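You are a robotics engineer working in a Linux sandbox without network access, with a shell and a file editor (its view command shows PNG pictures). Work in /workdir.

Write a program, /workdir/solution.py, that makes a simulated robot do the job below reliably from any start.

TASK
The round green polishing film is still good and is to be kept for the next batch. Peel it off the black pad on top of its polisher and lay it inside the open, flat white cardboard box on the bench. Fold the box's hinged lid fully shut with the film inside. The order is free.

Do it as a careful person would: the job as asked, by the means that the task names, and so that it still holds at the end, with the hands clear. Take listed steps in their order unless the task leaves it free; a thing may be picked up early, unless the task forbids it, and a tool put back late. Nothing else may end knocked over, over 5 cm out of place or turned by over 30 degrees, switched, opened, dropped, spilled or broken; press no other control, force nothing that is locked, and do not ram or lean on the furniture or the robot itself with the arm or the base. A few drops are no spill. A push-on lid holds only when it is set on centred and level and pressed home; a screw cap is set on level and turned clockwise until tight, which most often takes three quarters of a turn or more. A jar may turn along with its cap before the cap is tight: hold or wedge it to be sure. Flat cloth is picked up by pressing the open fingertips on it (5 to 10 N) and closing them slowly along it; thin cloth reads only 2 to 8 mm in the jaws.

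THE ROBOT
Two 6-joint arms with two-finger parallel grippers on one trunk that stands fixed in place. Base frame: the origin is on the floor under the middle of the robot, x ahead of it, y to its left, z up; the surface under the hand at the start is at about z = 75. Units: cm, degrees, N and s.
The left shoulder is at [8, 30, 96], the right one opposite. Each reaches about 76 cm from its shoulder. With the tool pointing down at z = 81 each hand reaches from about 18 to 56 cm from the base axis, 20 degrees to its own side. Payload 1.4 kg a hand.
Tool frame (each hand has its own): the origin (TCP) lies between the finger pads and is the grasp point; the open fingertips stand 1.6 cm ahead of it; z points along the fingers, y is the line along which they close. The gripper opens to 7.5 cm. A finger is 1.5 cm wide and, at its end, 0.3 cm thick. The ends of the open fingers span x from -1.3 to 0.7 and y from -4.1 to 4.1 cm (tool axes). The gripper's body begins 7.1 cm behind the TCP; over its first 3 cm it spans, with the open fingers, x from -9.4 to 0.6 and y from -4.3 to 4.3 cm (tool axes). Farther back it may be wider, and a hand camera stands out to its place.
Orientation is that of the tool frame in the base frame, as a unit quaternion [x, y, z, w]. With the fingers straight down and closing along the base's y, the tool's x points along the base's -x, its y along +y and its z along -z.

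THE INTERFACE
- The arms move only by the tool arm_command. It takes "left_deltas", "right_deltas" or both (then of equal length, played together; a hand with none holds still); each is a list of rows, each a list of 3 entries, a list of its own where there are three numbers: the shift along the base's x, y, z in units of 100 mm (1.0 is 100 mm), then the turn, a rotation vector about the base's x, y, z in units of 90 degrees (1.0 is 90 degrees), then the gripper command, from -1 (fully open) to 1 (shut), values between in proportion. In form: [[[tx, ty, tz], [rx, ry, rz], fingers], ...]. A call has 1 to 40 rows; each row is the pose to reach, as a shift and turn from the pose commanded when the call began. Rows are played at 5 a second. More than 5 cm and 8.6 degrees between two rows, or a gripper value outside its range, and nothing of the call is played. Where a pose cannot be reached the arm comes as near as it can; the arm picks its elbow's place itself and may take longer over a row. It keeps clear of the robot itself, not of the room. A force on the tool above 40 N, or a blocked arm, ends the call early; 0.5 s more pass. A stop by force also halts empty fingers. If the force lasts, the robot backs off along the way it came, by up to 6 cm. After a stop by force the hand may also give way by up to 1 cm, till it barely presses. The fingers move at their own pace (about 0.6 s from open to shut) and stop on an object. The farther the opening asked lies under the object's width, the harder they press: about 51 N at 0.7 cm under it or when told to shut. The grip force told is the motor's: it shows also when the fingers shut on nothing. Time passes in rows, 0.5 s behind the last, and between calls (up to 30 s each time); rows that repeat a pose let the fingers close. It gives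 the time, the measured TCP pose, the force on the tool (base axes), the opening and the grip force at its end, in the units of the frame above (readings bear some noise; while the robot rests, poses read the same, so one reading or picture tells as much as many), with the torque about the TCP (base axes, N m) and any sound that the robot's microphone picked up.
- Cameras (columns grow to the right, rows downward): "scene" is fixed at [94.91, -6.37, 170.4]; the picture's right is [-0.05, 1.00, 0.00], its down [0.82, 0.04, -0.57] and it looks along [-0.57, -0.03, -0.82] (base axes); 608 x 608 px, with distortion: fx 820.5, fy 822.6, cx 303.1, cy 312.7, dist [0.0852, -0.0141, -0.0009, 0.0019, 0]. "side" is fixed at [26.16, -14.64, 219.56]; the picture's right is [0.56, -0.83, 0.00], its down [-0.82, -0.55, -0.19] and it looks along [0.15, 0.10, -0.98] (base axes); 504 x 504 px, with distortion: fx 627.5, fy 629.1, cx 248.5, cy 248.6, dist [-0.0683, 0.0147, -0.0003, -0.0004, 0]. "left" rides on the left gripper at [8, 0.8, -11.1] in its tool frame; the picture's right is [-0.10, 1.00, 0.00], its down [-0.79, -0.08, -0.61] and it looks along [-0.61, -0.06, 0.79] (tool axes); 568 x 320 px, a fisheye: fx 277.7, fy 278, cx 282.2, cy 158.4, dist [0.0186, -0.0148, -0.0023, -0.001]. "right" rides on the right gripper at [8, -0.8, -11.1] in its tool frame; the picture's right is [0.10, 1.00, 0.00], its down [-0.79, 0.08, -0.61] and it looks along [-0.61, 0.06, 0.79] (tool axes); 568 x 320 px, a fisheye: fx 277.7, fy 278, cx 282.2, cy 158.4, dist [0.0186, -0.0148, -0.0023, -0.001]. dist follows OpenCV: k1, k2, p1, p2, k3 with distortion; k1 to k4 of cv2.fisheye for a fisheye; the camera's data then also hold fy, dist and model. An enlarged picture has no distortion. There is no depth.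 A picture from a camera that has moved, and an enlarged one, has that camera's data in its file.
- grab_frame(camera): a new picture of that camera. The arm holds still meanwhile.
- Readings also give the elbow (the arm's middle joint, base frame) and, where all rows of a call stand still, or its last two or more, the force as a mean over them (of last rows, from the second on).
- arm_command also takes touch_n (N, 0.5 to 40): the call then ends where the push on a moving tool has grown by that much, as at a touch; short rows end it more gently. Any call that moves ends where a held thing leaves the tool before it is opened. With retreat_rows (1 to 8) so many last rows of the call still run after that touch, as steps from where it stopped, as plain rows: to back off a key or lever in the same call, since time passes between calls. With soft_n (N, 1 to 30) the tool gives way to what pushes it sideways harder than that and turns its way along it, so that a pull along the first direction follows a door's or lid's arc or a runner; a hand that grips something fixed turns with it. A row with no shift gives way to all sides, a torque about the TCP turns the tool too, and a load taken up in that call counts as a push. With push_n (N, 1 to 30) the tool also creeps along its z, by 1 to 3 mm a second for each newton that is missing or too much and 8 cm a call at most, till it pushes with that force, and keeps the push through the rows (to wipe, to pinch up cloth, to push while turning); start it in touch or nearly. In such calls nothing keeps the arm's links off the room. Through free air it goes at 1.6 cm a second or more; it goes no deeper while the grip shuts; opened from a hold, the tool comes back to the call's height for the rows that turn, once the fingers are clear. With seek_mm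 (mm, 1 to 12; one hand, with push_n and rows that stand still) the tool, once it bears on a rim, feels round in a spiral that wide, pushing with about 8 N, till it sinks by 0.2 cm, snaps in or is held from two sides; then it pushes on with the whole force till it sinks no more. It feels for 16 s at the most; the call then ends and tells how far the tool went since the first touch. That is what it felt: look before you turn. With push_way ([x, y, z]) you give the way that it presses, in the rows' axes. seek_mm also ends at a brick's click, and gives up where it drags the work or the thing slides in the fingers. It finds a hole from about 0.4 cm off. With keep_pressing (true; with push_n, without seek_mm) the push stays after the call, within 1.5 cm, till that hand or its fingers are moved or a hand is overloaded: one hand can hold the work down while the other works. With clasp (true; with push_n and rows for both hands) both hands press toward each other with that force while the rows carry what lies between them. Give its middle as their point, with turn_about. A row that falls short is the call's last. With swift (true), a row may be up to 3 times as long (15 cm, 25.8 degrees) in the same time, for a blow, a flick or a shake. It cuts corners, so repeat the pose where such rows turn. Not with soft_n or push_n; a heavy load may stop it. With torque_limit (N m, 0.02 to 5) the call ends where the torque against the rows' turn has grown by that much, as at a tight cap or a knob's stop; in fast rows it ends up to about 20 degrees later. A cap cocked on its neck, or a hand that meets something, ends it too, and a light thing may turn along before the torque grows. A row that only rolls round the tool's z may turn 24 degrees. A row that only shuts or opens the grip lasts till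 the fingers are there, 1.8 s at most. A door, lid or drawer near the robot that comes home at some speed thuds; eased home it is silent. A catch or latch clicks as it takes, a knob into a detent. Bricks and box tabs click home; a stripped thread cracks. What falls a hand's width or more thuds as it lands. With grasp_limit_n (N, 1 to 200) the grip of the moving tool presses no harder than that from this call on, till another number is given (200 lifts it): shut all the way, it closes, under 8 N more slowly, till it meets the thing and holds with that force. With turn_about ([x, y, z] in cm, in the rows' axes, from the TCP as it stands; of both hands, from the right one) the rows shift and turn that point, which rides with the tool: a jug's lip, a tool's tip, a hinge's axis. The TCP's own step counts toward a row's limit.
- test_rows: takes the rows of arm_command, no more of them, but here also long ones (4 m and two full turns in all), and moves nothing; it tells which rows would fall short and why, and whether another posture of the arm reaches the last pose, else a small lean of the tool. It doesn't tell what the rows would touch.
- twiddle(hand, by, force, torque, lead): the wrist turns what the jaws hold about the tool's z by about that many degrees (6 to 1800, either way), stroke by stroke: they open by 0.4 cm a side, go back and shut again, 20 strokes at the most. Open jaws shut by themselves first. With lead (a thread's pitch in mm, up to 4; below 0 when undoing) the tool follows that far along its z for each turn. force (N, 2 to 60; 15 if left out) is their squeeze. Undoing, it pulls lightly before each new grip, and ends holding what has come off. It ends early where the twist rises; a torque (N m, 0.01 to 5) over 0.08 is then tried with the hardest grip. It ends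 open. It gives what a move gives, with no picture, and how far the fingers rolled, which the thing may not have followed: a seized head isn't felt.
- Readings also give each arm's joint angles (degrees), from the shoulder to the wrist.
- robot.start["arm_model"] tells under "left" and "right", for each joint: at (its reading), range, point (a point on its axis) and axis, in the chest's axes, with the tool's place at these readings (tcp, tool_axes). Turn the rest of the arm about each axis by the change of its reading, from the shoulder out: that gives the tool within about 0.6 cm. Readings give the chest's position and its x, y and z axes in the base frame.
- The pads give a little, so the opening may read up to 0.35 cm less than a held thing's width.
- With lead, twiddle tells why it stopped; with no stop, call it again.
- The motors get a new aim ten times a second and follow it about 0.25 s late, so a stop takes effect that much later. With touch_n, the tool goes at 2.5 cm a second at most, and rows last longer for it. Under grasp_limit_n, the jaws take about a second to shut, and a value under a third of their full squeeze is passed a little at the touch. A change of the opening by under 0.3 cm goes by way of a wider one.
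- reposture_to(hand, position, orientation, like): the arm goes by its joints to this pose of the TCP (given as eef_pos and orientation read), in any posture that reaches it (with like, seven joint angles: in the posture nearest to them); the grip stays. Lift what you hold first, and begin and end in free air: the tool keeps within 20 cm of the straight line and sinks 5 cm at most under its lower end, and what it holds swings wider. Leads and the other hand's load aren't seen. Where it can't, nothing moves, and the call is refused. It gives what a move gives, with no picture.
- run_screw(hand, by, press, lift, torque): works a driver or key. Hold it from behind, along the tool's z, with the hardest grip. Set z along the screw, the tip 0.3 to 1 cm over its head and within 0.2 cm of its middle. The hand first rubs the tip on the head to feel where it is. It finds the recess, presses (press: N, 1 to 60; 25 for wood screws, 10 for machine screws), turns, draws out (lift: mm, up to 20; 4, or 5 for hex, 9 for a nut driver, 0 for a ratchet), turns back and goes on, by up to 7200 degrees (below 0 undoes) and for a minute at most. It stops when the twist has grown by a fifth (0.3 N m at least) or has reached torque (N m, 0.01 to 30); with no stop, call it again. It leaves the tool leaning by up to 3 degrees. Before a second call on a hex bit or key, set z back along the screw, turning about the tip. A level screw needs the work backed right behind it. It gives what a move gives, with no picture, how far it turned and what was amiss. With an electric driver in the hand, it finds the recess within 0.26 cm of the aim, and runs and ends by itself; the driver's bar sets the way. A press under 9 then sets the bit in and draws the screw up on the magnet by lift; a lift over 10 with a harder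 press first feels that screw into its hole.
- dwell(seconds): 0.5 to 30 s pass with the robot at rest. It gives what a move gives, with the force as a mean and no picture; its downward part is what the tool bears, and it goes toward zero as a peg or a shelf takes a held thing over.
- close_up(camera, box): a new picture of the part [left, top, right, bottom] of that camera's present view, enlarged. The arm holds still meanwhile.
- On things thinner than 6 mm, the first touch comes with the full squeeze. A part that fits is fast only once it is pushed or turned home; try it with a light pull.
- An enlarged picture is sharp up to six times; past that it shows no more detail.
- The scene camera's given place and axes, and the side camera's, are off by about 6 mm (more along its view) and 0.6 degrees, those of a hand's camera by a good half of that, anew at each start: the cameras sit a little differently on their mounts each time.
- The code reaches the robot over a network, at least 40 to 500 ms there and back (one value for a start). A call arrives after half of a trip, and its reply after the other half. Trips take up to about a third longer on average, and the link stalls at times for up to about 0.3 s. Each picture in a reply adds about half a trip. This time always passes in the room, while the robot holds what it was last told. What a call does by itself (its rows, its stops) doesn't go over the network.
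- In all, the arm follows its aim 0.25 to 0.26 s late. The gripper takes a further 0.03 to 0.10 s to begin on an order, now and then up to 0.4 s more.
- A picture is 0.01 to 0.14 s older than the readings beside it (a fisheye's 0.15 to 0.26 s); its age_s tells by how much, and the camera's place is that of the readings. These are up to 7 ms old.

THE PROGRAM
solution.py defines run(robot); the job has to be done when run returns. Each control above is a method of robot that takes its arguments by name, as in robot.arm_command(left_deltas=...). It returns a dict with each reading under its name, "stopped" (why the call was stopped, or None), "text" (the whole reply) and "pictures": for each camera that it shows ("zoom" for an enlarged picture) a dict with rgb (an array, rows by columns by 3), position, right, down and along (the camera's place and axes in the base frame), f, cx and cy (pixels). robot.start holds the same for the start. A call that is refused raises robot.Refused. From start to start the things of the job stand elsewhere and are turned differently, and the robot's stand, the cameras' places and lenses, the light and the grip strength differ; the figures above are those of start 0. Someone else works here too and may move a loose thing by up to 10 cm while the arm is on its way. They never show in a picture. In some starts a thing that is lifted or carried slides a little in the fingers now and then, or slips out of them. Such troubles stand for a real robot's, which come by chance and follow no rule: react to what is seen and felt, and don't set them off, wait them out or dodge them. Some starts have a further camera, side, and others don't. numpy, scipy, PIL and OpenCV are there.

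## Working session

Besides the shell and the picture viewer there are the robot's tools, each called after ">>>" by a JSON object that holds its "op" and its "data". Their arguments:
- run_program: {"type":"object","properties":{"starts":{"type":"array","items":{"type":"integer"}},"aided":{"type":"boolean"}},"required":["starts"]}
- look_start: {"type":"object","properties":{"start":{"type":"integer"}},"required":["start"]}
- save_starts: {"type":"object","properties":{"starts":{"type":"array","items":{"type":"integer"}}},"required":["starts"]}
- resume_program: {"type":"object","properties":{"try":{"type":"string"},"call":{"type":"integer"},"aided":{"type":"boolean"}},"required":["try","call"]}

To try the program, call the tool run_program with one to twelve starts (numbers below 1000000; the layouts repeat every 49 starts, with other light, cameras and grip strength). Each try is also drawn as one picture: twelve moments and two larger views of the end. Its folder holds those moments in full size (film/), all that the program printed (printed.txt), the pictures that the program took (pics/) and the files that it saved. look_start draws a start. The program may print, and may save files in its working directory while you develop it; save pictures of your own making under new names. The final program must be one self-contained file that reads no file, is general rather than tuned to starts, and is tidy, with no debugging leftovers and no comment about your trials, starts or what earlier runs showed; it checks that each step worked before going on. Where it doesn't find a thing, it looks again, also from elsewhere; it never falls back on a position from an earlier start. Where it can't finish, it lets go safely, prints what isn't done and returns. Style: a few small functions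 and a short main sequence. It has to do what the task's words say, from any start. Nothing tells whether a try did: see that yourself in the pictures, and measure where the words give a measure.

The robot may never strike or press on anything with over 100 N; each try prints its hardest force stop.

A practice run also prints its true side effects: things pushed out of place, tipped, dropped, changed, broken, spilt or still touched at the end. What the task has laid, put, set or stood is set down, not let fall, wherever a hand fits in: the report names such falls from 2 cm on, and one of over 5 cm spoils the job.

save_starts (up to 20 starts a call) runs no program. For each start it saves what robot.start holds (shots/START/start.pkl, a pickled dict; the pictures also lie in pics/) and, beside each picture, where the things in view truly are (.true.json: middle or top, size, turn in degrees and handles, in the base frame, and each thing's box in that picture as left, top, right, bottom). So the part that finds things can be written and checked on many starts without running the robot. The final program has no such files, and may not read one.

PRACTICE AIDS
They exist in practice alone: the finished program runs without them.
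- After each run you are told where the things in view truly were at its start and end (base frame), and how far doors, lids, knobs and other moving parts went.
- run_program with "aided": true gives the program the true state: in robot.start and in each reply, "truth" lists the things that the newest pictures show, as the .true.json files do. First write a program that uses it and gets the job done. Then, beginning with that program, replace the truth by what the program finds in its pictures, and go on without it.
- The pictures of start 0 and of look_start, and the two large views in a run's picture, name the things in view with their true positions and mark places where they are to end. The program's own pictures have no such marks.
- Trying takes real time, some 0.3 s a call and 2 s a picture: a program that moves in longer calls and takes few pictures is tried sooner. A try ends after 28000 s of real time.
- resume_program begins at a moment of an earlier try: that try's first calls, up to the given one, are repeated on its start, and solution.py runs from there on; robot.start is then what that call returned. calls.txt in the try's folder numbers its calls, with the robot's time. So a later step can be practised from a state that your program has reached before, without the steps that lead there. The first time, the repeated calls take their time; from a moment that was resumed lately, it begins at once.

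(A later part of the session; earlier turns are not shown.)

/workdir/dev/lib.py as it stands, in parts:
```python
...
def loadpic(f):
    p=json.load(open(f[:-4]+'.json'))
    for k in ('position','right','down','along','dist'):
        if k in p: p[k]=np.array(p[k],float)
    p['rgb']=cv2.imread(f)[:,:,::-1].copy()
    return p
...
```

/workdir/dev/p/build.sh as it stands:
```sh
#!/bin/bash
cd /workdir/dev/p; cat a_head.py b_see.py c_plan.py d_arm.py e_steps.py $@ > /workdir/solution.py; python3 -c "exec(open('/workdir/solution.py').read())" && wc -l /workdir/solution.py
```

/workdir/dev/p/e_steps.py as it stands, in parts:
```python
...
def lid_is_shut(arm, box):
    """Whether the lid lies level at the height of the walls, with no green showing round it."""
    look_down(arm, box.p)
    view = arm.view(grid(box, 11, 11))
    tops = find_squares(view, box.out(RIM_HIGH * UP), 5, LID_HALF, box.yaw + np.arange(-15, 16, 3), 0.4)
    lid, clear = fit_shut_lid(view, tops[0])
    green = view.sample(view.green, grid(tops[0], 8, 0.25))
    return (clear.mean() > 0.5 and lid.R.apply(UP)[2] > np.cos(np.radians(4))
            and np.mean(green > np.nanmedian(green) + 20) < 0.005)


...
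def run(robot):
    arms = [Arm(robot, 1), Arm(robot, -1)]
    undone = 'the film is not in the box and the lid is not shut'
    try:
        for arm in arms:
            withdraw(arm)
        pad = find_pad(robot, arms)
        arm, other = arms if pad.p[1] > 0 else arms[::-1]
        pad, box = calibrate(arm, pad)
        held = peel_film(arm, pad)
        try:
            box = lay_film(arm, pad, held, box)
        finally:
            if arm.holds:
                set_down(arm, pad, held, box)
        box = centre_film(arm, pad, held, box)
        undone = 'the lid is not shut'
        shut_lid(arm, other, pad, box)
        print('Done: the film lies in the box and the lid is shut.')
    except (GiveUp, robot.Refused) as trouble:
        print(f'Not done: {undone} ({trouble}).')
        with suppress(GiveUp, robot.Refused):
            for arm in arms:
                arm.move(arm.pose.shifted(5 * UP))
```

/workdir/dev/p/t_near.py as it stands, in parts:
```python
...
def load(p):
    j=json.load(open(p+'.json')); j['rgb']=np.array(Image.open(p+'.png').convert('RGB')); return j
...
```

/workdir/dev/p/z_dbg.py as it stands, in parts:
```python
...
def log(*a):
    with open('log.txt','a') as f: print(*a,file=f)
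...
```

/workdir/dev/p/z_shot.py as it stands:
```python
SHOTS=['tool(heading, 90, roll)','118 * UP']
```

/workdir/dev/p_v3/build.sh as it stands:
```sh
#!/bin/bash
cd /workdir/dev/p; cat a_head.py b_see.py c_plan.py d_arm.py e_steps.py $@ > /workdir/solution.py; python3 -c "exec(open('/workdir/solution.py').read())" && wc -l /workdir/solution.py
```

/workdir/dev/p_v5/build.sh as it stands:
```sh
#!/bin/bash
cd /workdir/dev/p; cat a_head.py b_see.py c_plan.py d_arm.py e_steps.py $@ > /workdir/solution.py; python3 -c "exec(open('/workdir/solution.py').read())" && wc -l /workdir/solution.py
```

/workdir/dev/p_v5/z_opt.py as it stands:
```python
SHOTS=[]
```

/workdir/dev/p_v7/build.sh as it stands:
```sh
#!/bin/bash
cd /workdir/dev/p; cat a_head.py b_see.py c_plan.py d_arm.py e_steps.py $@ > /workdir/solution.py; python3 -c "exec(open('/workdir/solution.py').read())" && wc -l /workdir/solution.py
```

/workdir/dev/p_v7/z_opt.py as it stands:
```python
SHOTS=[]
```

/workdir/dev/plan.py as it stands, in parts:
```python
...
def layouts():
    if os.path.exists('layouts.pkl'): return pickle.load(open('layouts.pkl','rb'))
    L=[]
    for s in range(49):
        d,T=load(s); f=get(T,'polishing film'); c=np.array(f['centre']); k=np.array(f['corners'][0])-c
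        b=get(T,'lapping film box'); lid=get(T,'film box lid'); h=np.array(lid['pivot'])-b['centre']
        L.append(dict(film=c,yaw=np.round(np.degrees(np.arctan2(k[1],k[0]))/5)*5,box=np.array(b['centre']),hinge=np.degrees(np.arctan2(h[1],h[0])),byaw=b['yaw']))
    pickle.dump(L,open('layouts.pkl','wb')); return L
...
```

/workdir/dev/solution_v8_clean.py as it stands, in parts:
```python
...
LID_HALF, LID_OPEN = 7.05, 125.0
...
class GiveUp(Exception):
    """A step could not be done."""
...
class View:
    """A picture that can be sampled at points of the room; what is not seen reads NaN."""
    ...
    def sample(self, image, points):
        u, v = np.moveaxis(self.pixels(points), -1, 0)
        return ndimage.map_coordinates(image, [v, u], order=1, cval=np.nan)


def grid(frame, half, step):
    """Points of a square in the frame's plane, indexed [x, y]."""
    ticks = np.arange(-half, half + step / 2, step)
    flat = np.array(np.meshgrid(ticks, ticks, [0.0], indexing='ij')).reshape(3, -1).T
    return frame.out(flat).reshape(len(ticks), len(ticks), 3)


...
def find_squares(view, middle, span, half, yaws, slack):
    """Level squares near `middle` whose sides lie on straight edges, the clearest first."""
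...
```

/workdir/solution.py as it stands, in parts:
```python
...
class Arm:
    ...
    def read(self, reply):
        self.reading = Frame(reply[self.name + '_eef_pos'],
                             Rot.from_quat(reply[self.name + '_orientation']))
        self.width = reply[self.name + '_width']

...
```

View /tmp/m.png

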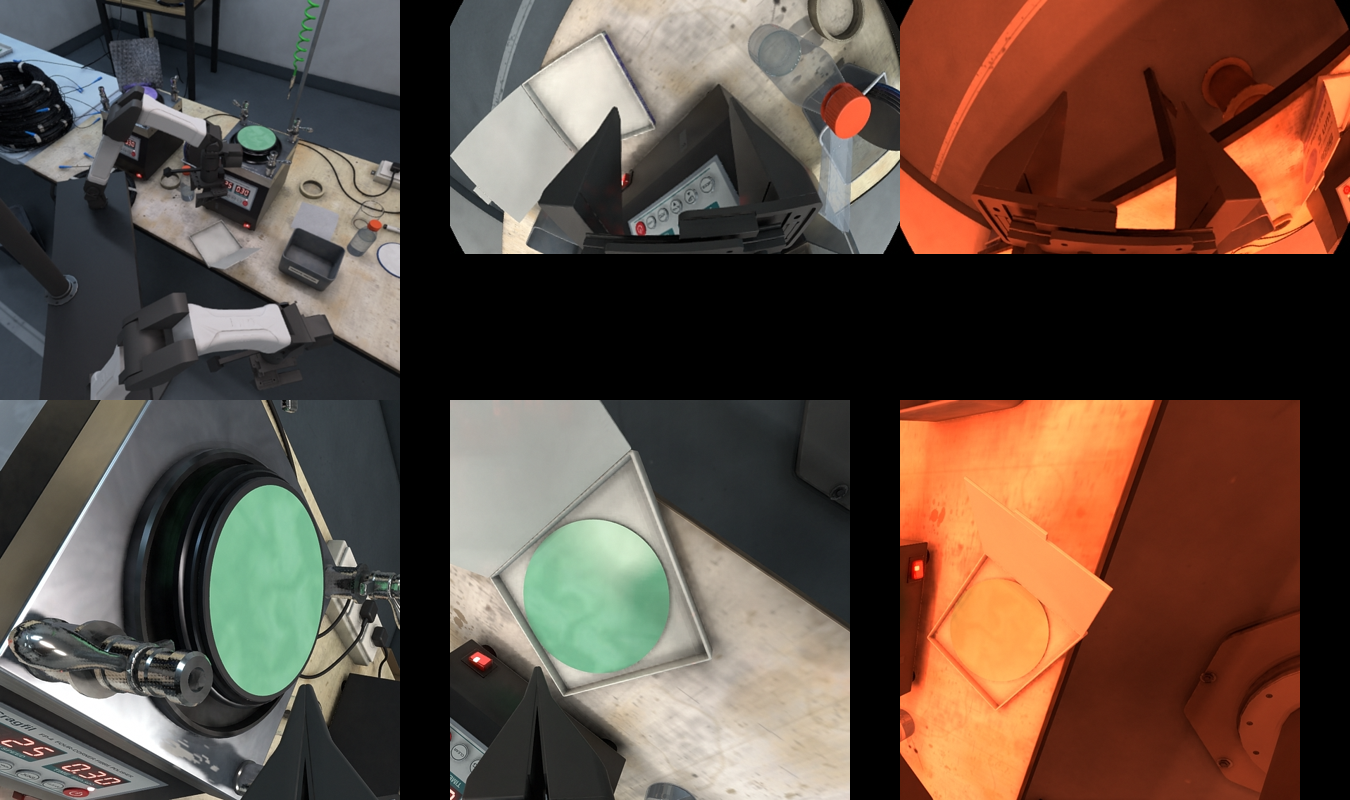

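```bash
cd /workdir; cat > dev/casts.py <<'EOF'
import glob,re,numpy as np,pickle
from PIL import Image
L=pickle.load(open('dev/layouts.pkl','rb')); seen={}
for d in glob.glob('runs/*/pics')+glob.glob('shots/*/pics'):
    s=int(re.findall(r'(\d+)/pics',d)[0])
    for cam in ('left','right'):
        f=glob.glob(d+'/000_%s.png'%cam)
        if f and (s,cam) not in seen:
            a=np.array(Image.open(f[0]).convert('RGB')).astype(float)
            p=a[300:318,220:350].reshape(-1,3).mean(0)
            seen[s,cam]=(np.log(p[0]/p[2]),np.log(p[1]**2/p[0]/p[2])/2,p.mean(),a.reshape(-1,3).mean(0))
R=sorted(seen.items(),key=lambda kv:-abs(kv[1][0]))
print(len(R),np.percentile([v[0] for k,v in R],[0,1,5,25,50,75,95,99,100]).round(2),np.percentile([v[1] for k,v in R],[0,1,5,50,95,99,100]).round(2))
for (s,cam),v in R[:25]: print(s,'L',s%49,cam,'WORK' if (L[s%49]['film'][1]>0)==(cam=='left') else '    ',np.round(v[:3],2),v[3].round())
print('L10:',[(s,cam,round(v[0],2)) for (s,cam),v in R if s%49==10])
EOF
python3 dev/casts.py
```

```text
640 [-0.35 -0.28 -0.23 -0.17 -0.11 -0.06  0.02  0.1   1.82] [-0.16 -0.04 -0.03 -0.    0.02  0.04  0.05]
6086 L 10 right      [ 1.82 -0.16 55.57] [133.  54.  28.]
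6048 L 21 left      [-0.35  0.   55.55] [111. 123. 133.]
5054 L 7 left WORK [-3.100e-01  1.000e-02  4.178e+01] [ 87.  96. 104.]
6027 L 0 right WORK [-0.3   0.   42.01] [ 99. 108. 115.]
1026 L 46 right      [-3.000e-01  2.000e-02  3.675e+01] [59. 70. 79.]
137 L 39 right WORK [-2.900e-01  4.000e-02  4.402e+01] [ 99. 112. 116.]
6027 L 0 left      [-2.900e-01 -1.000e-02  2.662e+01] [ 98. 103. 108.]
5414 L 24 right      [-2.900e-01 -2.000e-02  3.364e+01] [56. 63. 73.]
3020 L 31 right WORK [-2.800e-01 -1.000e-02  3.391e+01] [123. 129. 135.]
79 L 30 left      [-2.800e-01  1.000e-02  7.053e+01] [143. 151. 158.]
2044 L 35 right WORK [-2.700e-01 -1.000e-02  3.765e+01] [ 98. 105. 112.]
6043 L 16 right      [-2.700e-01  1.000e-02  2.357e+01] [68. 77. 87.]
30 L 30 left      [-2.700e-01 -1.000e-02  4.525e+01] [115. 121. 128.]
1007 L 27 right      [-0.27 -0.03 18.32] [ 98.  99. 105.]
5093 L 46 right      [-0.26 -0.05 39.44] [55. 63. 76.]
177 L 30 left      [-0.26  0.05 22.39] [131. 139. 139.]
4034 L 16 right      [-0.26  0.   21.17] [60. 66. 72.]
1062 L 33 left      [-2.500e-01  1.000e-02  4.441e+01] [114. 122. 126.]
1034 L 5 right      [-2.500e-01 -3.000e-02  3.112e+01] [ 90.  94. 100.]
2017 L 8 right WORK [-0.25  0.   43.49] [114. 122. 127.]
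5400 L 10 right      [-0.25  0.   23.36] [63. 70. 77.]
1042 L 13 right      [-2.500e-01 -2.000e-02  2.122e+01] [103. 104. 108.]
141 L 43 left WORK [-2.500e-01  2.000e-02  3.191e+01] [100. 107. 108.]
5052 L 5 left WORK [-0.25  0.   41.86] [114. 121. 126.]
51 L 2 right WORK [-0.25 -0.   39.82] [111. 117. 122.]
L10: [(6086, 'right', np.float64(1.82)), (5400, 'right', np.float64(-0.25)), (5400, 'left', np.float64(-0.21)), (5155, 'right', np.float64(-0.2)), (108, 'right', np.float64(-0.16)), (108, 'left', np.float64(-0.13)), (5155, 'left', np.float64(-0.13)), (10, 'right', np.float64(-0.08)), (1039, 'left', np.float64(-0.08)), (6037, 'right', np.float64(-0.08)), (1039, 'right', np.float64(-0.08)), (10, 'left', np.float64(-0.06)), (5057, 'left', np.float64(-0.05)), (1088, 'left', np.float64(-0.04)), (5057, 'right', np.float64(-0.04)), (1088, 'right', np.float64(-0.04)), (6037, 'left', np.float64(-0.04)), (5351, 'right', np.float64(-0.04)), (5351, 'left', np.float64(-0.03)), (6086, 'left', np.float64(-0.02))]
```

```bash
cd /workdir/dev/p; cat > t_cast.py <<'EOF'
from t_cal import *
for f in ('141','222'):
    v=View(loadpic('/workdir/runs/082_start6086/pics/%s_zoom.png'%f),I)
    top=find_squares(v,np.array([44,10.5,76.2]),5,LID_HALF,-73.5+np.arange(-15,16,3),0.4)[0]
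    g=v.sample(v.green,grid(top,8,.25)); m=np.nanmedian(g); print(f,'median',m,'old',np.mean(g>m+20),'new',np.mean(g>max(m,0)+20),'max',np.nanmax(g))
EOF
python3 t_cast.py; sed -i 's/and np.mean(green > np.nanmedian(green) + 20) < 0.005)/and np.mean(green > max(np.nanmedian(green), 0) + 20) < 0.005)/' e_steps.py; grep -n "nanmedian" e_steps.py
```

```text
141 median -13.58612 old 0.36994082840236686 new 0.03076923076923077 max 22.950998
222 median -18.019165 old 0.29325443786982247 new 0.0 max 13.499792
167:    return ndimage.binary_opening(green > np.nanmedian(view.green) + 10, np.ones((4, 4))).mean() > 0.075
393:            and np.mean(green > max(np.nanmedian(green), 0) + 20) < 0.005)
```

```bash
cd /workdir/dev/p; sed -i "s/('141','222')/('139','141','181','180','179','222')/; s/^    v=View/    if not glob.glob('\/workdir\/runs\/082_start6086\/pics\/%s_zoom.png'%f): continue\n    v=View/" t_cast.py; python3 t_cast.py; ls /workdir/runs/082_start6086/pics | grep zoom.png | tr '\n' ' '
```

```text
139 median -15.846134 old 0.3545562130177515 new 0.0 max 18.966581
141 median -13.58612 old 0.36994082840236686 new 0.03076923076923077 max 22.950998
181 median -20.195948 old 0.24923076923076923 new 0.0 max 9.330963
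222 median -18.019165 old 0.29325443786982247 new 0.0 max 13.499792
020_zoom.png 025_zoom.png 030_zoom.png 050_zoom.png 055_zoom.png 059_zoom.png 071_zoom.png 075_zoom.png 080_zoom.png 086_zoom.png 091_zoom.png 096_zoom.png 100_zoom.png 110_zoom.png 124_zoom.png 139_zoom.png 141_zoom.png 145_zoom.png 149_zoom.png 153_zoom.png 158_zoom.png 162_zoom.png 166_zoom.png 181_zoom.png 183_zoom.png 187_zoom.png 191_zoom.png 195_zoom.png 199_zoom.png 204_zoom.png 208_zoom.png 222_zoom.png 
```

```bash
cd /workdir/dev/p; cat > x_set.py <<'EOF'
_sb=sight_box; _n=[0]
def sight_box(arm,near,span):
    if arm.holds:
        _n[0]+=1
        if _n[0]==(3 if arm.side<0 else 1): raise GiveUp('forced trouble')
    return _sb(arm,near,span)
EOF
./build.sh x_set.py z_dbg.py z_opt.py
```

```text
1071 /workdir/solution.py
```

>>> {"op": "run_program", "data": {"starts": [6052,6100]}}

```text
start 6052: the program ran to its end; ended at 135 s after 66 calls; force stops 0; side effects: none; picture: runs/083_start6052/film.png
truly, at the start (base frame, cm): polishing film middle [71.8, -6.9, 101.9]; lapping film box middle [44.3, -2.2, 75.7], turned -6.0 degrees; film box lid middle [45.5, 8.8, 82.3], turned to 125.0 degrees (shut 0.0, open 125.0); start key middle [55.4, 36.2, 87.0], slid to -0.0 (shut 0.0, open 0.1); waste water tub middle [51.0, -38.5, 80.0], turned -90.0 degrees; mains switch middle [53.4, 33.4, 78.5], turned to 12.0 degrees (shut -12.0, open 12.0); clear key middle [55.4, 38.4, 87.0], slid to -0.0 (shut 0.0, open 0.1); short-tailed cable coil middle [37.4, 42.3, 76.1], turned -90.0 degrees; jog key middle [55.4, 40.6, 87.0], slid to -0.0 (shut 0.0, open 0.1); up key middle [55.4, 45.1, 87.0], slid to -0.0 (shut 0.0, open 0.1); mains switch middle [53.9, -15.2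, 78.5], turned to 12.0 degrees (shut -12.0, open 12.0); mode key middle [55.4, 47.4, 87.0], slid to -0.0 (shut 0.0, open 0.1); start key middle [55.9, -12.5, 87.0], slid to -0.0 (shut 0.0, open 0.1); masking tape roll middle [59.4, 22.3, 76.0], turned -60.0 degrees; bottle cap middle [56.3, 11.7, 90.2], turned -70.0 degrees; front right clamp lever middle [59.7, 32.4, 104.3], turned to 112.0 degrees (shut 0.0, open 115.0)
truly, at the end (base frame, cm): polishing film middle [44.6, -2.4, 75.4]; lapping film box middle [44.3, -2.2, 75.7], turned -6.0 degrees; film box lid middle [45.5, 8.8, 82.3], turned to 125.0 degrees (shut 0.0, open 125.0); mode key middle [56.1, -1.3, 87.0], slid to -0.0 (shut 0.0, open 0.1); up key middle [56.0, -3.5, 87.0], slid to -0.0 (shut 0.0, open 0.1); down key middle [56.0, -5.8, 87.0], slid to -0.0 (shut 0.0, open 0.1); jog key middle [56.0, -8.0, 87.0], slid to -0.0 (shut 0.0, open 0.1); clear key middle [55.9, -10.3, 87.0], slid to -0.0 (shut 0.0, open 0.1); start key middle [55.9, -12.5, 87.0], slid to -0.0 (shut 0.0, open 0.1); bottle cap middle [56.3, 11.7, 90.2], turned -70.0 degrees; front left clamp lever middle [61.4, 3.6, 104.3], turned to 0.0 degrees (shut 0.0, open 115.0); water bottle middle [56.3, 11.7, 82.8], turned -70.0 degrees; mains switch middle [53.9, -15.2, 78.5], turned to 12.0 degrees (shut -12.0, open 12.0); front right clamp lever middle [61.9, -17.9, 104.3], turned to 0.0 degrees (shut 0.0, open 115.0); second fibre polisher middle [68.6, -7.2, 91.2], turned -91.0 degrees; platen crank middle [71.1, -7.2, 100.0], turned to 0.0 degrees (shut 0.0, open 360.0)
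truly, parts that move: film box lid turns from 0 (shut) to 125 (open) degrees: 125 at the start, 125 to 125 on the way, 125 at the end; start key slides from 0 (shut) to 1 (open) mm: -0 at the start, -0 to -0 on the way, -0 at the end; mains switch turns from -12 (shut) to 12 (open) degrees: 12 at the start, 12 to 12 on the way, 12 at the end; clear key slides from 0 (shut) to 1 (open) mm: -0 at the start, -0 to -0 on the way, -0 at the end; jog key slides from 0 (shut) to 1 (open) mm: -0 at the start, -0 to -0 on the way, -0 at the end; up key slides from 0 (shut) to 1 (open) mm: -0 at the start, -0 to -0 on the way, -0 at the end; mains switch turns from -12 (shut) to 12 (open) degrees: 12 at the start, 12 to 12 on the way, 12 at the end; mode key slides from 0 (shut) to 1 (open) mm: -0 at the start, -0 to -0 on the way, -0 at the end
TypeError: can only concatenate str (not "int") to str

start 6100: the program ran to its end; ended at 220 s after 101 calls; force stops 0; side effects: none; picture: runs/083_start6100/film.png
truly, at the start (base frame, cm): polishing film middle [76.9, 17.6, 101.9]; lapping film box middle [53.5, -1.3, 75.7], turned -167.0 degrees; film box lid middle [55.9, -12.1, 82.3], turned to 125.0 degrees (shut 0.0, open 125.0); bottle cap middle [52.8, 19.8, 90.2], turned -25.0 degrees; water bottle middle [52.8, 19.8, 82.8], turned -25.0 degrees; masking tape roll middle [47.4, 29.5, 76.0], turned -15.0 degrees; rubber polishing pad middle [60.2, 38.5, 81.5], turned -48.0 degrees; rubber polishing pad middle [60.5, 38.1, 81.5], turned -48.0 degrees; rubber polishing pad middle [60.9, 37.7, 81.5], turned -48.0 degrees; rubber polishing pad middle [61.3, 37.3, 81.5], turned -48.0 degrees; rubber polishing pad middle [61.7, 36.9, 81.5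], turned -48.0 degrees; start key middle [34.8, 36.4, 87.0], slid to -0.0 (shut 0.0, open 0.1); mains switch middle [35.4, 33.1, 78.5], turned to 12.0 degrees (shut -12.0, open 12.0); clear plastic tub middle [63.6, 34.6, 78.7], turned -48.0 degrees; clear key middle [33.2, 38.0, 87.0], slid to -0.0 (shut 0.0, open 0.1); clear plastic bag middle [67.5, 30.6, 82.4]
truly, at the end (base frame, cm): polishing film middle [53.8, -1.5, 75.4]; lapping film box middle [53.5, -1.3, 75.7], turned -167.0 degrees; film box lid middle [55.9, -12.1, 82.3], turned to 125.0 degrees (shut 0.0, open 125.0); mode key middle [61.8, 10.4, 87.0], slid to -0.0 (shut 0.0, open 0.1); up key middle [63.3, 8.8, 87.0], slid to -0.0 (shut 0.0, open 0.1); down key middle [64.9, 7.2, 87.0], slid to -0.0 (shut 0.0, open 0.1); jog key middle [66.5, 5.6, 87.0], slid to -0.0 (shut 0.0, open 0.1); clear key middle [68.0, 4.0, 87.0], slid to -0.0 (shut 0.0, open 0.1); start key middle [69.6, 2.4, 87.0], slid to -0.0 (shut 0.0, open 0.1); bottle cap middle [52.8, 19.8, 90.2], turned -25.0 degrees; front left clamp lever middle [62.1, 17.7, 104.3], turned to 0.0 degrees (shut 0.0, open 115.0); mains switch middle [70.1, -0.9, 78.5], turned to 12.0 degrees (shut -12.0, open 12.0); water bottle middle [52.8, 19.8, 82.8], turned -25.0 degrees; front right clamp lever middle [77.6, 2.8, 104.3], turned to 0.0 degrees (shut 0.0, open 115.0); second fibre polisher middle [74.8, 15.1, 91.2], turned -46.0 degrees; platen middle [76.9, 17.6, 100.8], turned to -0.0 degrees (shut 0.0, open 360.0)
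truly, parts that move: film box lid turns from 0 (shut) to 125 (open) degrees: 125 at the start, 125 to 125 on the way, 125 at the end; start key slides from 0 (shut) to 1 (open) mm: -0 at the start, -0 to -0 on the way, -0 at the end; mains switch turns from -12 (shut) to 12 (open) degrees: 12 at the start, 12 to 12 on the way, 12 at the end; clear key slides from 0 (shut) to 1 (open) mm: -0 at the start, -0 to -0 on the way, -0 at the end; front right clamp lever turns from 0 (shut) to 115 (open) degrees: 112 at the start, 0 to 112 on the way, 0 at the end; jog key slides from 0 (shut) to 1 (open) mm: -0 at the start, -0 to -0 on the way, -0 at the end; down key slides from 0 (shut) to 1 (open) mm: -0 at the start, -0 to -0 on the way, -0 at the end; up key slides from 0 (shut) to 1 (open) mm: -0 at the start, -0 to -0 on the way, -0 at the end
TypeError: can only concatenate str (not "int") to str
```

```bash
cd /workdir/dev/p; sed -i 's/_n\[0\]/_cnt[0]/g; s/_n=\[0\]/_cnt=[0]/; s/(3 if arm.side<0 else 1)/4/' x_set.py; cat x_set.py; ./build.sh x_set.py z_dbg.py z_opt.py
```

```text
_sb=sight_box; _cnt=[0]
def sight_box(arm,near,span):
    if arm.holds:
        _cnt[0]+=1
        if _cnt[0]==4: raise GiveUp('forced trouble')
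    return _sb(arm,near,span)
1071 /workdir/solution.py
```

>>> {"op": "run_program", "data": {"starts": [6053]}}

```text
start 6053: the program ran to its end; ended at 180 s after 80 calls; force stops 0; side effects: none; picture: runs/084_start6053/film.png
truly, at the start (base frame, cm): polishing film middle [71.8, -1.9, 101.9]; lapping film box middle [43.0, 1.8, 75.7], turned 30.0 degrees; film box lid middle [37.4, 11.4, 82.3], turned to 125.0 degrees (shut 0.0, open 125.0); waste water tub middle [51.0, -33.5, 80.0], turned -90.0 degrees; mains switch middle [53.4, 38.4, 78.5], turned to 12.0 degrees (shut -12.0, open 12.0); start key middle [55.4, 41.2, 87.0], slid to -0.0 (shut 0.0, open 0.1); clear key middle [55.4, 43.4, 87.0], slid to -0.0 (shut 0.0, open 0.1); bottle cap middle [56.3, 16.7, 90.2], turned -70.0 degrees; short-tailed cable coil middle [37.4, 47.3, 76.1], turned -90.0 degrees; jog key middle [55.4, 45.6, 87.0], slid to -0.0 (shut 0.0, open 0.1); water bottle middle [56.3, 16.7, 82.8], turned -70.0 degrees; masking tape roll middle [59.4, 27.3, 76.0], turned -60.0 degrees; down key middle [55.4, 47.9, 87.0], slid to -0.0 (shut 0.0, open 0.1); up key middle [55.4, 50.1, 87.0], slid to -0.0 (shut 0.0, open 0.1); mains switch middle [53.9, -10.2, 78.5], turned to 12.0 degrees (shut -12.0, open 12.0); front right clamp lever middle [59.7, 37.4, 104.3], turned to 112.0 degrees (shut 0.0, open 115.0)
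truly, at the end (base frame, cm): polishing film middle [43.4, 1.9, 75.4]; lapping film box middle [43.0, 1.8, 75.7], turned 30.0 degrees; film box lid middle [37.4, 11.4, 82.3], turned to 125.0 degrees (shut 0.0, open 125.0); up key middle [56.0, 1.5, 87.0], slid to -0.0 (shut 0.0, open 0.1); down key middle [56.0, -0.8, 87.0], slid to -0.0 (shut 0.0, open 0.1); mode key middle [56.1, 3.7, 87.0], slid to -0.0 (shut 0.0, open 0.1); jog key middle [56.0, -3.0, 87.0], slid to -0.0 (shut 0.0, open 0.1); clear key middle [55.9, -5.3, 87.0], slid to -0.0 (shut 0.0, open 0.1); start key middle [55.9, -7.5, 87.0], slid to -0.0 (shut 0.0, open 0.1); front left clamp lever middle [61.4, 8.6, 104.3], turned to 0.0 degrees (shut 0.0, open 115.0); bottle cap middle [56.3, 16.7, 90.2], turned -70.0 degrees; front right clamp lever middle [61.9, -12.9, 104.3], turned to 0.0 degrees (shut 0.0, open 115.0); mains switch middle [53.9, -10.2, 78.5], turned to 12.0 degrees (shut -12.0, open 12.0); water bottle middle [56.3, 16.7, 82.8], turned -70.0 degrees; platen crank middle [71.1, -2.2, 100.0], turned to 0.0 degrees (shut 0.0, open 360.0); second fibre polisher middle [68.6, -2.2, 91.2], turned -91.0 degrees
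truly, parts that move: film box lid turns from 0 (shut) to 125 (open) degrees: 125 at the start, 125 to 125 on the way, 125 at the end; mains switch turns from -12 (shut) to 12 (open) degrees: 12 at the start, 12 to 12 on the way, 12 at the end; start key slides from 0 (shut) to 1 (open) mm: -0 at the start, -0 to -0 on the way, -0 at the end; clear key slides from 0 (shut) to 1 (open) mm: -0 at the start, -0 to -0 on the way, -0 at the end; jog key slides from 0 (shut) to 1 (open) mm: -0 at the start, -0 to -0 on the way, -0 at the end; down key slides from 0 (shut) to 1 (open) mm: -0 at the start, -0 to -0 on the way, -0 at the end; up key slides from 0 (shut) to 1 (open) mm: -0 at the start, -0 to -0 on the way, -0 at the end; mains switch turns from -12 (shut) to 12 (open) degrees: 12 at the start, 12 to 12 on the way, 12 at the end
Not done: the film is not in the box and the lid is not shut (forced trouble).
```

```bash
cd /workdir/dev/p; sed -i "s/undone = 'the film is not in the box and the lid is not shut'/undone = 'the film is not known to be in the box, and the lid is not shut'/" e_steps.py; ./build.sh z_dbg.py z_shot.py; cd /workdir; echo "runs with draw_film:"; grep -l "draw_film ->" runs/0[3-8]*/log.txt; ls runs/0[3-8]*/log.txt | wc -l
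```

```text
1065 /workdir/solution.py
runs with draw_film:
runs/030_start28/log.txt
runs/040_start122/log.txt
runs/048_start2033/log.txt
186
```

>>> {"op": "run_program", "data": {"starts": [6046,5169]}}

```text
start 6046: the program ran to its end; ended at 243 s after 111 calls; force stops 0; side effects: none; picture: runs/085_start6046/film.png
truly, at the start (base frame, cm): polishing film middle [74.1, -27.4, 101.9]; lapping film box middle [58.7, -1.4, 75.7], turned 33.0 degrees; film box lid middle [52.6, 7.8, 82.3], turned to 125.0 degrees (shut 0.0, open 125.0); waste water tub middle [37.1, -35.0, 80.0], turned -135.0 degrees; mains switch middle [55.6, -20.6, 78.5], turned to 12.0 degrees (shut -12.0, open 12.0); start key middle [59.0, -20.1, 87.0], slid to -0.0 (shut 0.0, open 0.1); clear key middle [60.6, -18.5, 87.0], slid to -0.0 (shut 0.0, open 0.1); bottle cap middle [39.2, -54.1, 90.2], turned -115.0 degrees; water bottle middle [39.2, -54.1, 82.8], turned -115.0 degrees; front right clamp lever middle [59.4, -28.1, 104.3], turned to 0.0 degrees (shut 0.0, open 115.0); jog key middle [62.2, -17.0, 87.0], slid to -0.0 (shut 0.0, open 0.1); lint-free wipe middle [53.8, -47.1, 75.1]; down key middle [63.8, -15.4, 87.0], slid to -0.0 (shut 0.0, open 0.1); up key middle [65.4, -13.8, 87.0], slid to -0.0 (shut 0.0, open 0.1); mode key middle [67.0, -12.3, 87.0], slid to -0.0 (shut 0.0, open 0.1); second fibre polisher middle [71.7, -25.3, 91.2], turned -136.0 degrees
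truly, at the end (base frame, cm): polishing film middle [58.9, -1.4, 75.4]; lapping film box middle [58.6, -1.5, 75.7], turned 33.0 degrees; film box lid middle [58.7, -1.6, 76.5], turned to -0.0 degrees (shut 0.0, open 125.0); waste water tub middle [37.1, -35.0, 80.0], turned -135.0 degrees; bottle cap middle [39.2, -54.1, 90.2], turned -115.0 degrees; front right clamp lever middle [59.4, -28.1, 104.3], turned to 0.0 degrees (shut 0.0, open 115.0); water bottle middle [39.2, -54.1, 82.8], turned -115.0 degrees; front left clamp lever middle [74.3, -12.6, 104.3], turned to 0.0 degrees (shut 0.0, open 115.0); bottle cap middle [76.4, -3.3, 90.2], turned -115.0 degrees; start key middle [59.0, -20.1, 87.0], slid to -0.0 (shut 0.0, open 0.1); mode key middle [67.0, -12.3, 87.0], slid to -0.0 (shut 0.0, open 0.1); up key middle [65.4, -13.8, 87.0], slid to -0.0 (shut 0.0, open 0.1); down key middle [63.8, -15.4, 87.0], slid to -0.0 (shut 0.0, open 0.1); mains switch middle [55.6, -20.6, 78.5], turned to 12.0 degrees (shut -12.0, open 12.0); clear key middle [60.6, -18.5, 87.0], slid to -0.0 (shut 0.0, open 0.1); jog key middle [62.2, -17.0, 87.0], slid to -0.0 (shut 0.0, open 0.1)
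truly, parts that move: film box lid turns from 0 (shut) to 125 (open) degrees: 125 at the start, -0 to 125 on the way, -0 at the end; mains switch turns from -12 (shut) to 12 (open) degrees: 12 at the start, 12 to 12 on the way, 12 at the end; start key slides from 0 (shut) to 1 (open) mm: -0 at the start, -0 to -0 on the way, -0 at the end; clear key slides from 0 (shut) to 1 (open) mm: -0 at the start, -0 to -0 on the way, -0 at the end; front right clamp lever turns from 0 (shut) to 115 (open) degrees: 0 at the start, 0 to 0 on the way, 0 at the end; jog key slides from 0 (shut) to 1 (open) mm: -0 at the start, -0 to -0 on the way, -0 at the end; down key slides from 0 (shut) to 1 (open) mm: -0 at the start, -0 to -0 on the way, -0 at the end; up key slides from 0 (shut) to 1 (open) mm: -0 at the start, -0 to -0 on the way, -0 at the end
Done: the film lies in the box and the lid is shut.

start 5169: the program ran to its end; ended at 273 s after 128 calls; force stops 0; side effects: none; picture: runs/085_start5169/film.png
truly, at the start (base frame, cm): polishing film middle [76.9, 17.6, 101.9]; lapping film box middle [53.5, -1.3, 75.7], turned -167.0 degrees; film box lid middle [55.9, -12.1, 82.3], turned to 125.0 degrees (shut 0.0, open 125.0); bottle cap middle [52.8, 19.8, 90.2], turned -25.0 degrees; water bottle middle [52.8, 19.8, 82.8], turned -25.0 degrees; masking tape roll middle [47.4, 29.5, 76.0], turned -15.0 degrees; rubber polishing pad middle [60.2, 38.5, 81.5], turned -48.0 degrees; rubber polishing pad middle [60.5, 38.1, 81.5], turned -48.0 degrees; rubber polishing pad middle [60.9, 37.7, 81.5], turned -48.0 degrees; rubber polishing pad middle [61.3, 37.3, 81.5], turned -48.0 degrees; rubber polishing pad middle [61.7, 36.9, 81.5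], turned -48.0 degrees; start key middle [34.8, 36.4, 87.0], slid to -0.0 (shut 0.0, open 0.1); mains switch middle [35.4, 33.1, 78.5], turned to 12.0 degrees (shut -12.0, open 12.0); clear plastic tub middle [63.6, 34.6, 78.7], turned -48.0 degrees; clear key middle [33.2, 38.0, 87.0], slid to -0.0 (shut 0.0, open 0.1); clear plastic bag middle [67.5, 30.6, 82.4]
truly, at the end (base frame, cm): polishing film middle [53.8, -1.4, 75.4]; lapping film box middle [53.4, -1.3, 75.7], turned -167.0 degrees; film box lid middle [53.4, -1.2, 76.5], turned to -0.0 degrees (shut 0.0, open 125.0); front right clamp lever middle [40.5, 36.9, 104.3], turned to 112.0 degrees (shut 0.0, open 115.0); front left clamp lever middle [28.3, 49.6, 104.3], turned to 115.0 degrees (shut 0.0, open 115.0); jog key middle [31.6, 39.6, 87.0], slid to -0.0 (shut 0.0, open 0.1); clear key middle [33.2, 38.0, 87.0], slid to -0.0 (shut 0.0, open 0.1); down key middle [30.1, 41.2, 87.0], slid to -0.0 (shut 0.0, open 0.1); start key middle [34.8, 36.4, 87.0], slid to -0.0 (shut 0.0, open 0.1); up key middle [28.5, 42.8, 87.0], slid to -0.0 (shut 0.0, open 0.1); mode key middle [26.9, 44.4, 87.0], slid to -0.0 (shut 0.0, open 0.1); platen crank middle [41.6, 51.0, 100.0], turned to -0.0 degrees (shut 0.0, open 360.0); polishing film middle [41.9, 51.7, 101.9]; rubber polishing pad middle [41.9, 51.7, 101.6], turned -45.0 degrees; platen middle [41.9, 51.7, 100.8], turned to 0.0 degrees (shut 0.0, open 360.0); mains switch middle [35.4, 33.1, 78.5], turned to 12.0 degrees (shut -12.0, open 12.0)
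truly, parts that move: film box lid turns from 0 (shut) to 125 (open) degrees: 125 at the start, -0 to 125 on the way, -0 at the end; start key slides from 0 (shut) to 1 (open) mm: -0 at the start, -0 to -0 on the way, -0 at the end; mains switch turns from -12 (shut) to 12 (open) degrees: 12 at the start, 12 to 12 on the way, 12 at the end; clear key slides from 0 (shut) to 1 (open) mm: -0 at the start, -0 to -0 on the way, -0 at the end; front right clamp lever turns from 0 (shut) to 115 (open) degrees: 112 at the start, 0 to 112 on the way, 112 at the end; jog key slides from 0 (shut) to 1 (open) mm: -0 at the start, -0 to -0 on the way, -0 at the end; down key slides from 0 (shut) to 1 (open) mm: -0 at the start, -0 to -0 on the way, -0 at the end; front left clamp lever turns from 0 (shut) to 115 (open) degrees: 115 at the start, 0 to 115 on the way, 115 at the end
Done: the film lies in the box and the lid is shut.
```

```bash
cd /workdir; python3 dev/strokes.py 082 | cut -c1-260; python3 dev/strokes.py 085 | cut -c1-260; cat dev/strokes.py
```

```text
6051 L24 [1.2] 3.4 | looks 0.58/-0.50(0.68) 0.78/-0.42(0.66) | off [0.26 0.35 0.  ] [0.14 0.38 0.  ] | draws 0 folds 1 cling 0.000
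6073 L46 [1.1] 0.9 [1.1] 1.9 [1.2] 3.2 [1.2] 4.0 | looks -0.08/-0.33(0.68) 0.16/-0.24(0.68) | off [0.32 0.34 0.  ] [0.29 0.36 0.  ] | draws 0 folds 1 cling 0.015
6075 L48 [1.1] 4.7 | looks 0.15/-0.07(0.74) 0.46/0.00(0.63) | off [ 0.09 -0.32  0.  ] [ 0.03 -0.28  0.  ] | draws 0 folds 1 cling 0.006
6083 L7 [1.1] 4.5 | looks 0.01/-0.13(0.72) 0.18/-0.13(0.64) | off [-0.3   0.31  0.  ] [-0.33  0.28  0.  ] | draws 0 folds 1 cling 0.000
6086 L10 [1.2] 4.7 | looks -0.96/-0.44(0.68) -0.87/-0.41(0.59) | off [0.19 0.3  0.  ] [0.   0.36 0.  ] | draws 0 folds 3 cling 0.000
6092 L16 [1.1] 3.4 | looks 0.42/-0.36(0.67) 0.61/-0.23(0.65) | off [-0.11  0.33  0.  ] [-0.12  0.29  0.  ] | draws 0 folds 1 cling 0.000
6095 L19 [1.2] 3.4 | looks 0.17/0.00(0.62) 0.38/0.09(0.59) | off [-0.25 -0.4   0.  ] [-0.31 -0.37  0.  ] | draws 0 folds 1 cling 0.000
6098 L22 [1.3] 5.0 | looks -0.17/-0.02(0.63) -0.04/-0.18(0.61) | off [-0.23  0.09  0.  ] [-0.21  0.11  0.  ] | draws 0 folds 1 cling 0.015
5169 L24 [0.3] 2.4 [1.2] 4.4 | looks 0.70/-0.74(0.67) 0.97/-0.62(0.69) | off [0.28 0.29 0.  ] [0.15 0.34 0.  ] | draws 0 folds 1 cling 0.000
6046 L19 [1.2] 3.6 | looks -0.06/-0.31(0.61) 0.05/-0.29(0.61) | off [-0.03 -0.24  0.  ] [-0.07 -0.27  0.  ] | draws 0 folds 1 cling 0.000
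import glob,re,sys,numpy as np
def vec(s): return np.array([float(x) for x in re.findall(r'-?\d+\.?\d*',s)][:3])
for f in sorted(glob.glob('/workdir/runs/%s*/log.txt'%sys.argv[1])):
    L=open(f).read().split('\n'); pad=None; out=[]; lags=[]; far=None; looks=[]
    for l in L:
        if 'calibrate -> <' in l: pad=vec(l.split('<')[1]); continue
        if pad is None: continue
        if far is None:
            if 'sight_film -> <' in l: out.append('[%s] %.1f'%(lags[-1] if lags else '',np.linalg.norm((vec(l.split('<')[1])-pad)[:2]))); lags=[]
            if re.search(r'slide_film:\d+\+',l): lags.append('%.1f'%vec(l.split('lag')[1])[2])
            if 'slide_film -> <' in l: far=vec(l.split('<')[1])
        else:
            if 'heading' in l: h=np.radians(float(l.split('heading')[1].split()[0])); u=np.array([np.cos(h),np.sin(h),0])
            if 'fit_film' in l: d=vec(l.split('<')[1])-far; looks.append('%.2f/%.2f(%s)'%(d@u,d[2],l.split('clear')[1].split()[0]))
            if 'peel_film ->' in l: break
    s=int(f.split('start')[1].split('/')[0]); T=open(f).read()
    print(s,'L%d'%(s%49),' '.join(out[1:]),'| looks',*looks,'| off',*re.findall(r'sight_filled_box -> <.*?> (\[.*?\])',T)[:2],'| draws',T.count('draw_film ->'),'folds',T.count('fold_lid ->'),'cling',max(re.findall(r'cling score (\S+)',T) or ['-']))
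```

```bash
cd /workdir/dev/p; ./build.sh; cd /workdir; python3 - <<'EOF'
import ast,re
src=open('solution.py').read(); t=ast.parse(src)
defs=[n.name for n in ast.walk(t) if isinstance(n,(ast.FunctionDef,ast.ClassDef))]
tops=[x.id for n in t.body if isinstance(n,ast.Assign) for tg in n.targets for x in ast.walk(tg) if isinstance(x,ast.Name)]
imps=[a.asname or a.name for n in t.body if isinstance(n,(ast.Import,ast.ImportFrom)) for a in n.names]
print('used once only:',[d for d in defs+tops+imps if len(re.findall(r'\b%s\b'%d,src))<2])
print('longest line',max(map(len,src.split('\n'))),'longest functions',sorted(((n.end_lineno-n.lineno+1,n.name) for n in ast.walk(t) if isinstance(n,ast.FunctionDef)),reverse=True)[:5])
EOF
grep -n -i "print\|open(\|truth\|trial\|debug\|log(\|start[0-9]\|todo" solution.py; grep -n "#" solution.py | grep -v "^[0-9]*:# ---"; cp solution.py dev/solution_v9_clean.py; mkdir -p dev/p_v9; cp dev/p/[a-e]_*.py dev/p_v9/; md5sum solution.py
```

```text
961 /workdir/solution.py
used once only: ['run']
longest line 110 longest functions [(28, 'fit_outline'), (24, 'run'), (24, 'lay_film'), (20, 'slide_film'), (20, 'fold_options')]
154:    light = np.log(np.where(view.green < 35, view.grey, np.nan) + 10)
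168:        top, score = np.log(view.sample(view.grey, points) + 30), 0
217:            trials = random.multivariate_normal(np.zeros(6), np.linalg.inv(stiffness) / 3, 4000)
218:            crowd = np.vstack([crowd, crowd[random.integers(len(crowd), size=4000)] + trials])
956:        print('Done: the film lies in the box and the lid is shut.')
958:        print(f'Not done: {undone} ({trouble}).')
18:FILM_R, PAD_HIGH = 6.35, 26.9             # the film's radius; the polisher's height up to its pad
20:OVERHANG = 4.7                           # how far off the pad's middle the film is drawn
21:PLATE = np.array([-0.7, -0.3, -3.4])     # middle of the polisher's top plate from its pad
24:SLACK = 0.5                              # how far off its middle the box holds the film flat
25:HINGE = np.array([7.0, 0.0, 1.5])        # box frame: on the bench, x toward the hinge
27:TIP = np.array([0.0, 0.0, 1.6])          # fingertips in the tool frame
28:FINGER = np.array([[0.85, 2.27, -6.2], [0.84, 2.25, -5.45],      # a shut finger's outline
29:                   [0.79, 0.65, -1.45], [0.75, 0.2, 1.3]])       # as the hand's camera sees it
31:WRIST = np.array([4.42, 0.0, 16.6])      # TCP from the wrist's centre, tool axes
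34:MOST_ROOM = 3.5                          # more room round the hand is of no use
107:        self.filmy = self.green + 0.2 * self.grey        # glare turns the green film white
639:    if np.linalg.norm(to_middle) > 1.5:        # the film has been moved on its pad
746:    for deeper, lower in ((0, 0), (0.6, 0.4), (1.2, 0.8), (0.6, -0.5)):    # a bent film misleads the eye
16d2ddb16c5dacd57fe0d250747c9368  solution.py
```

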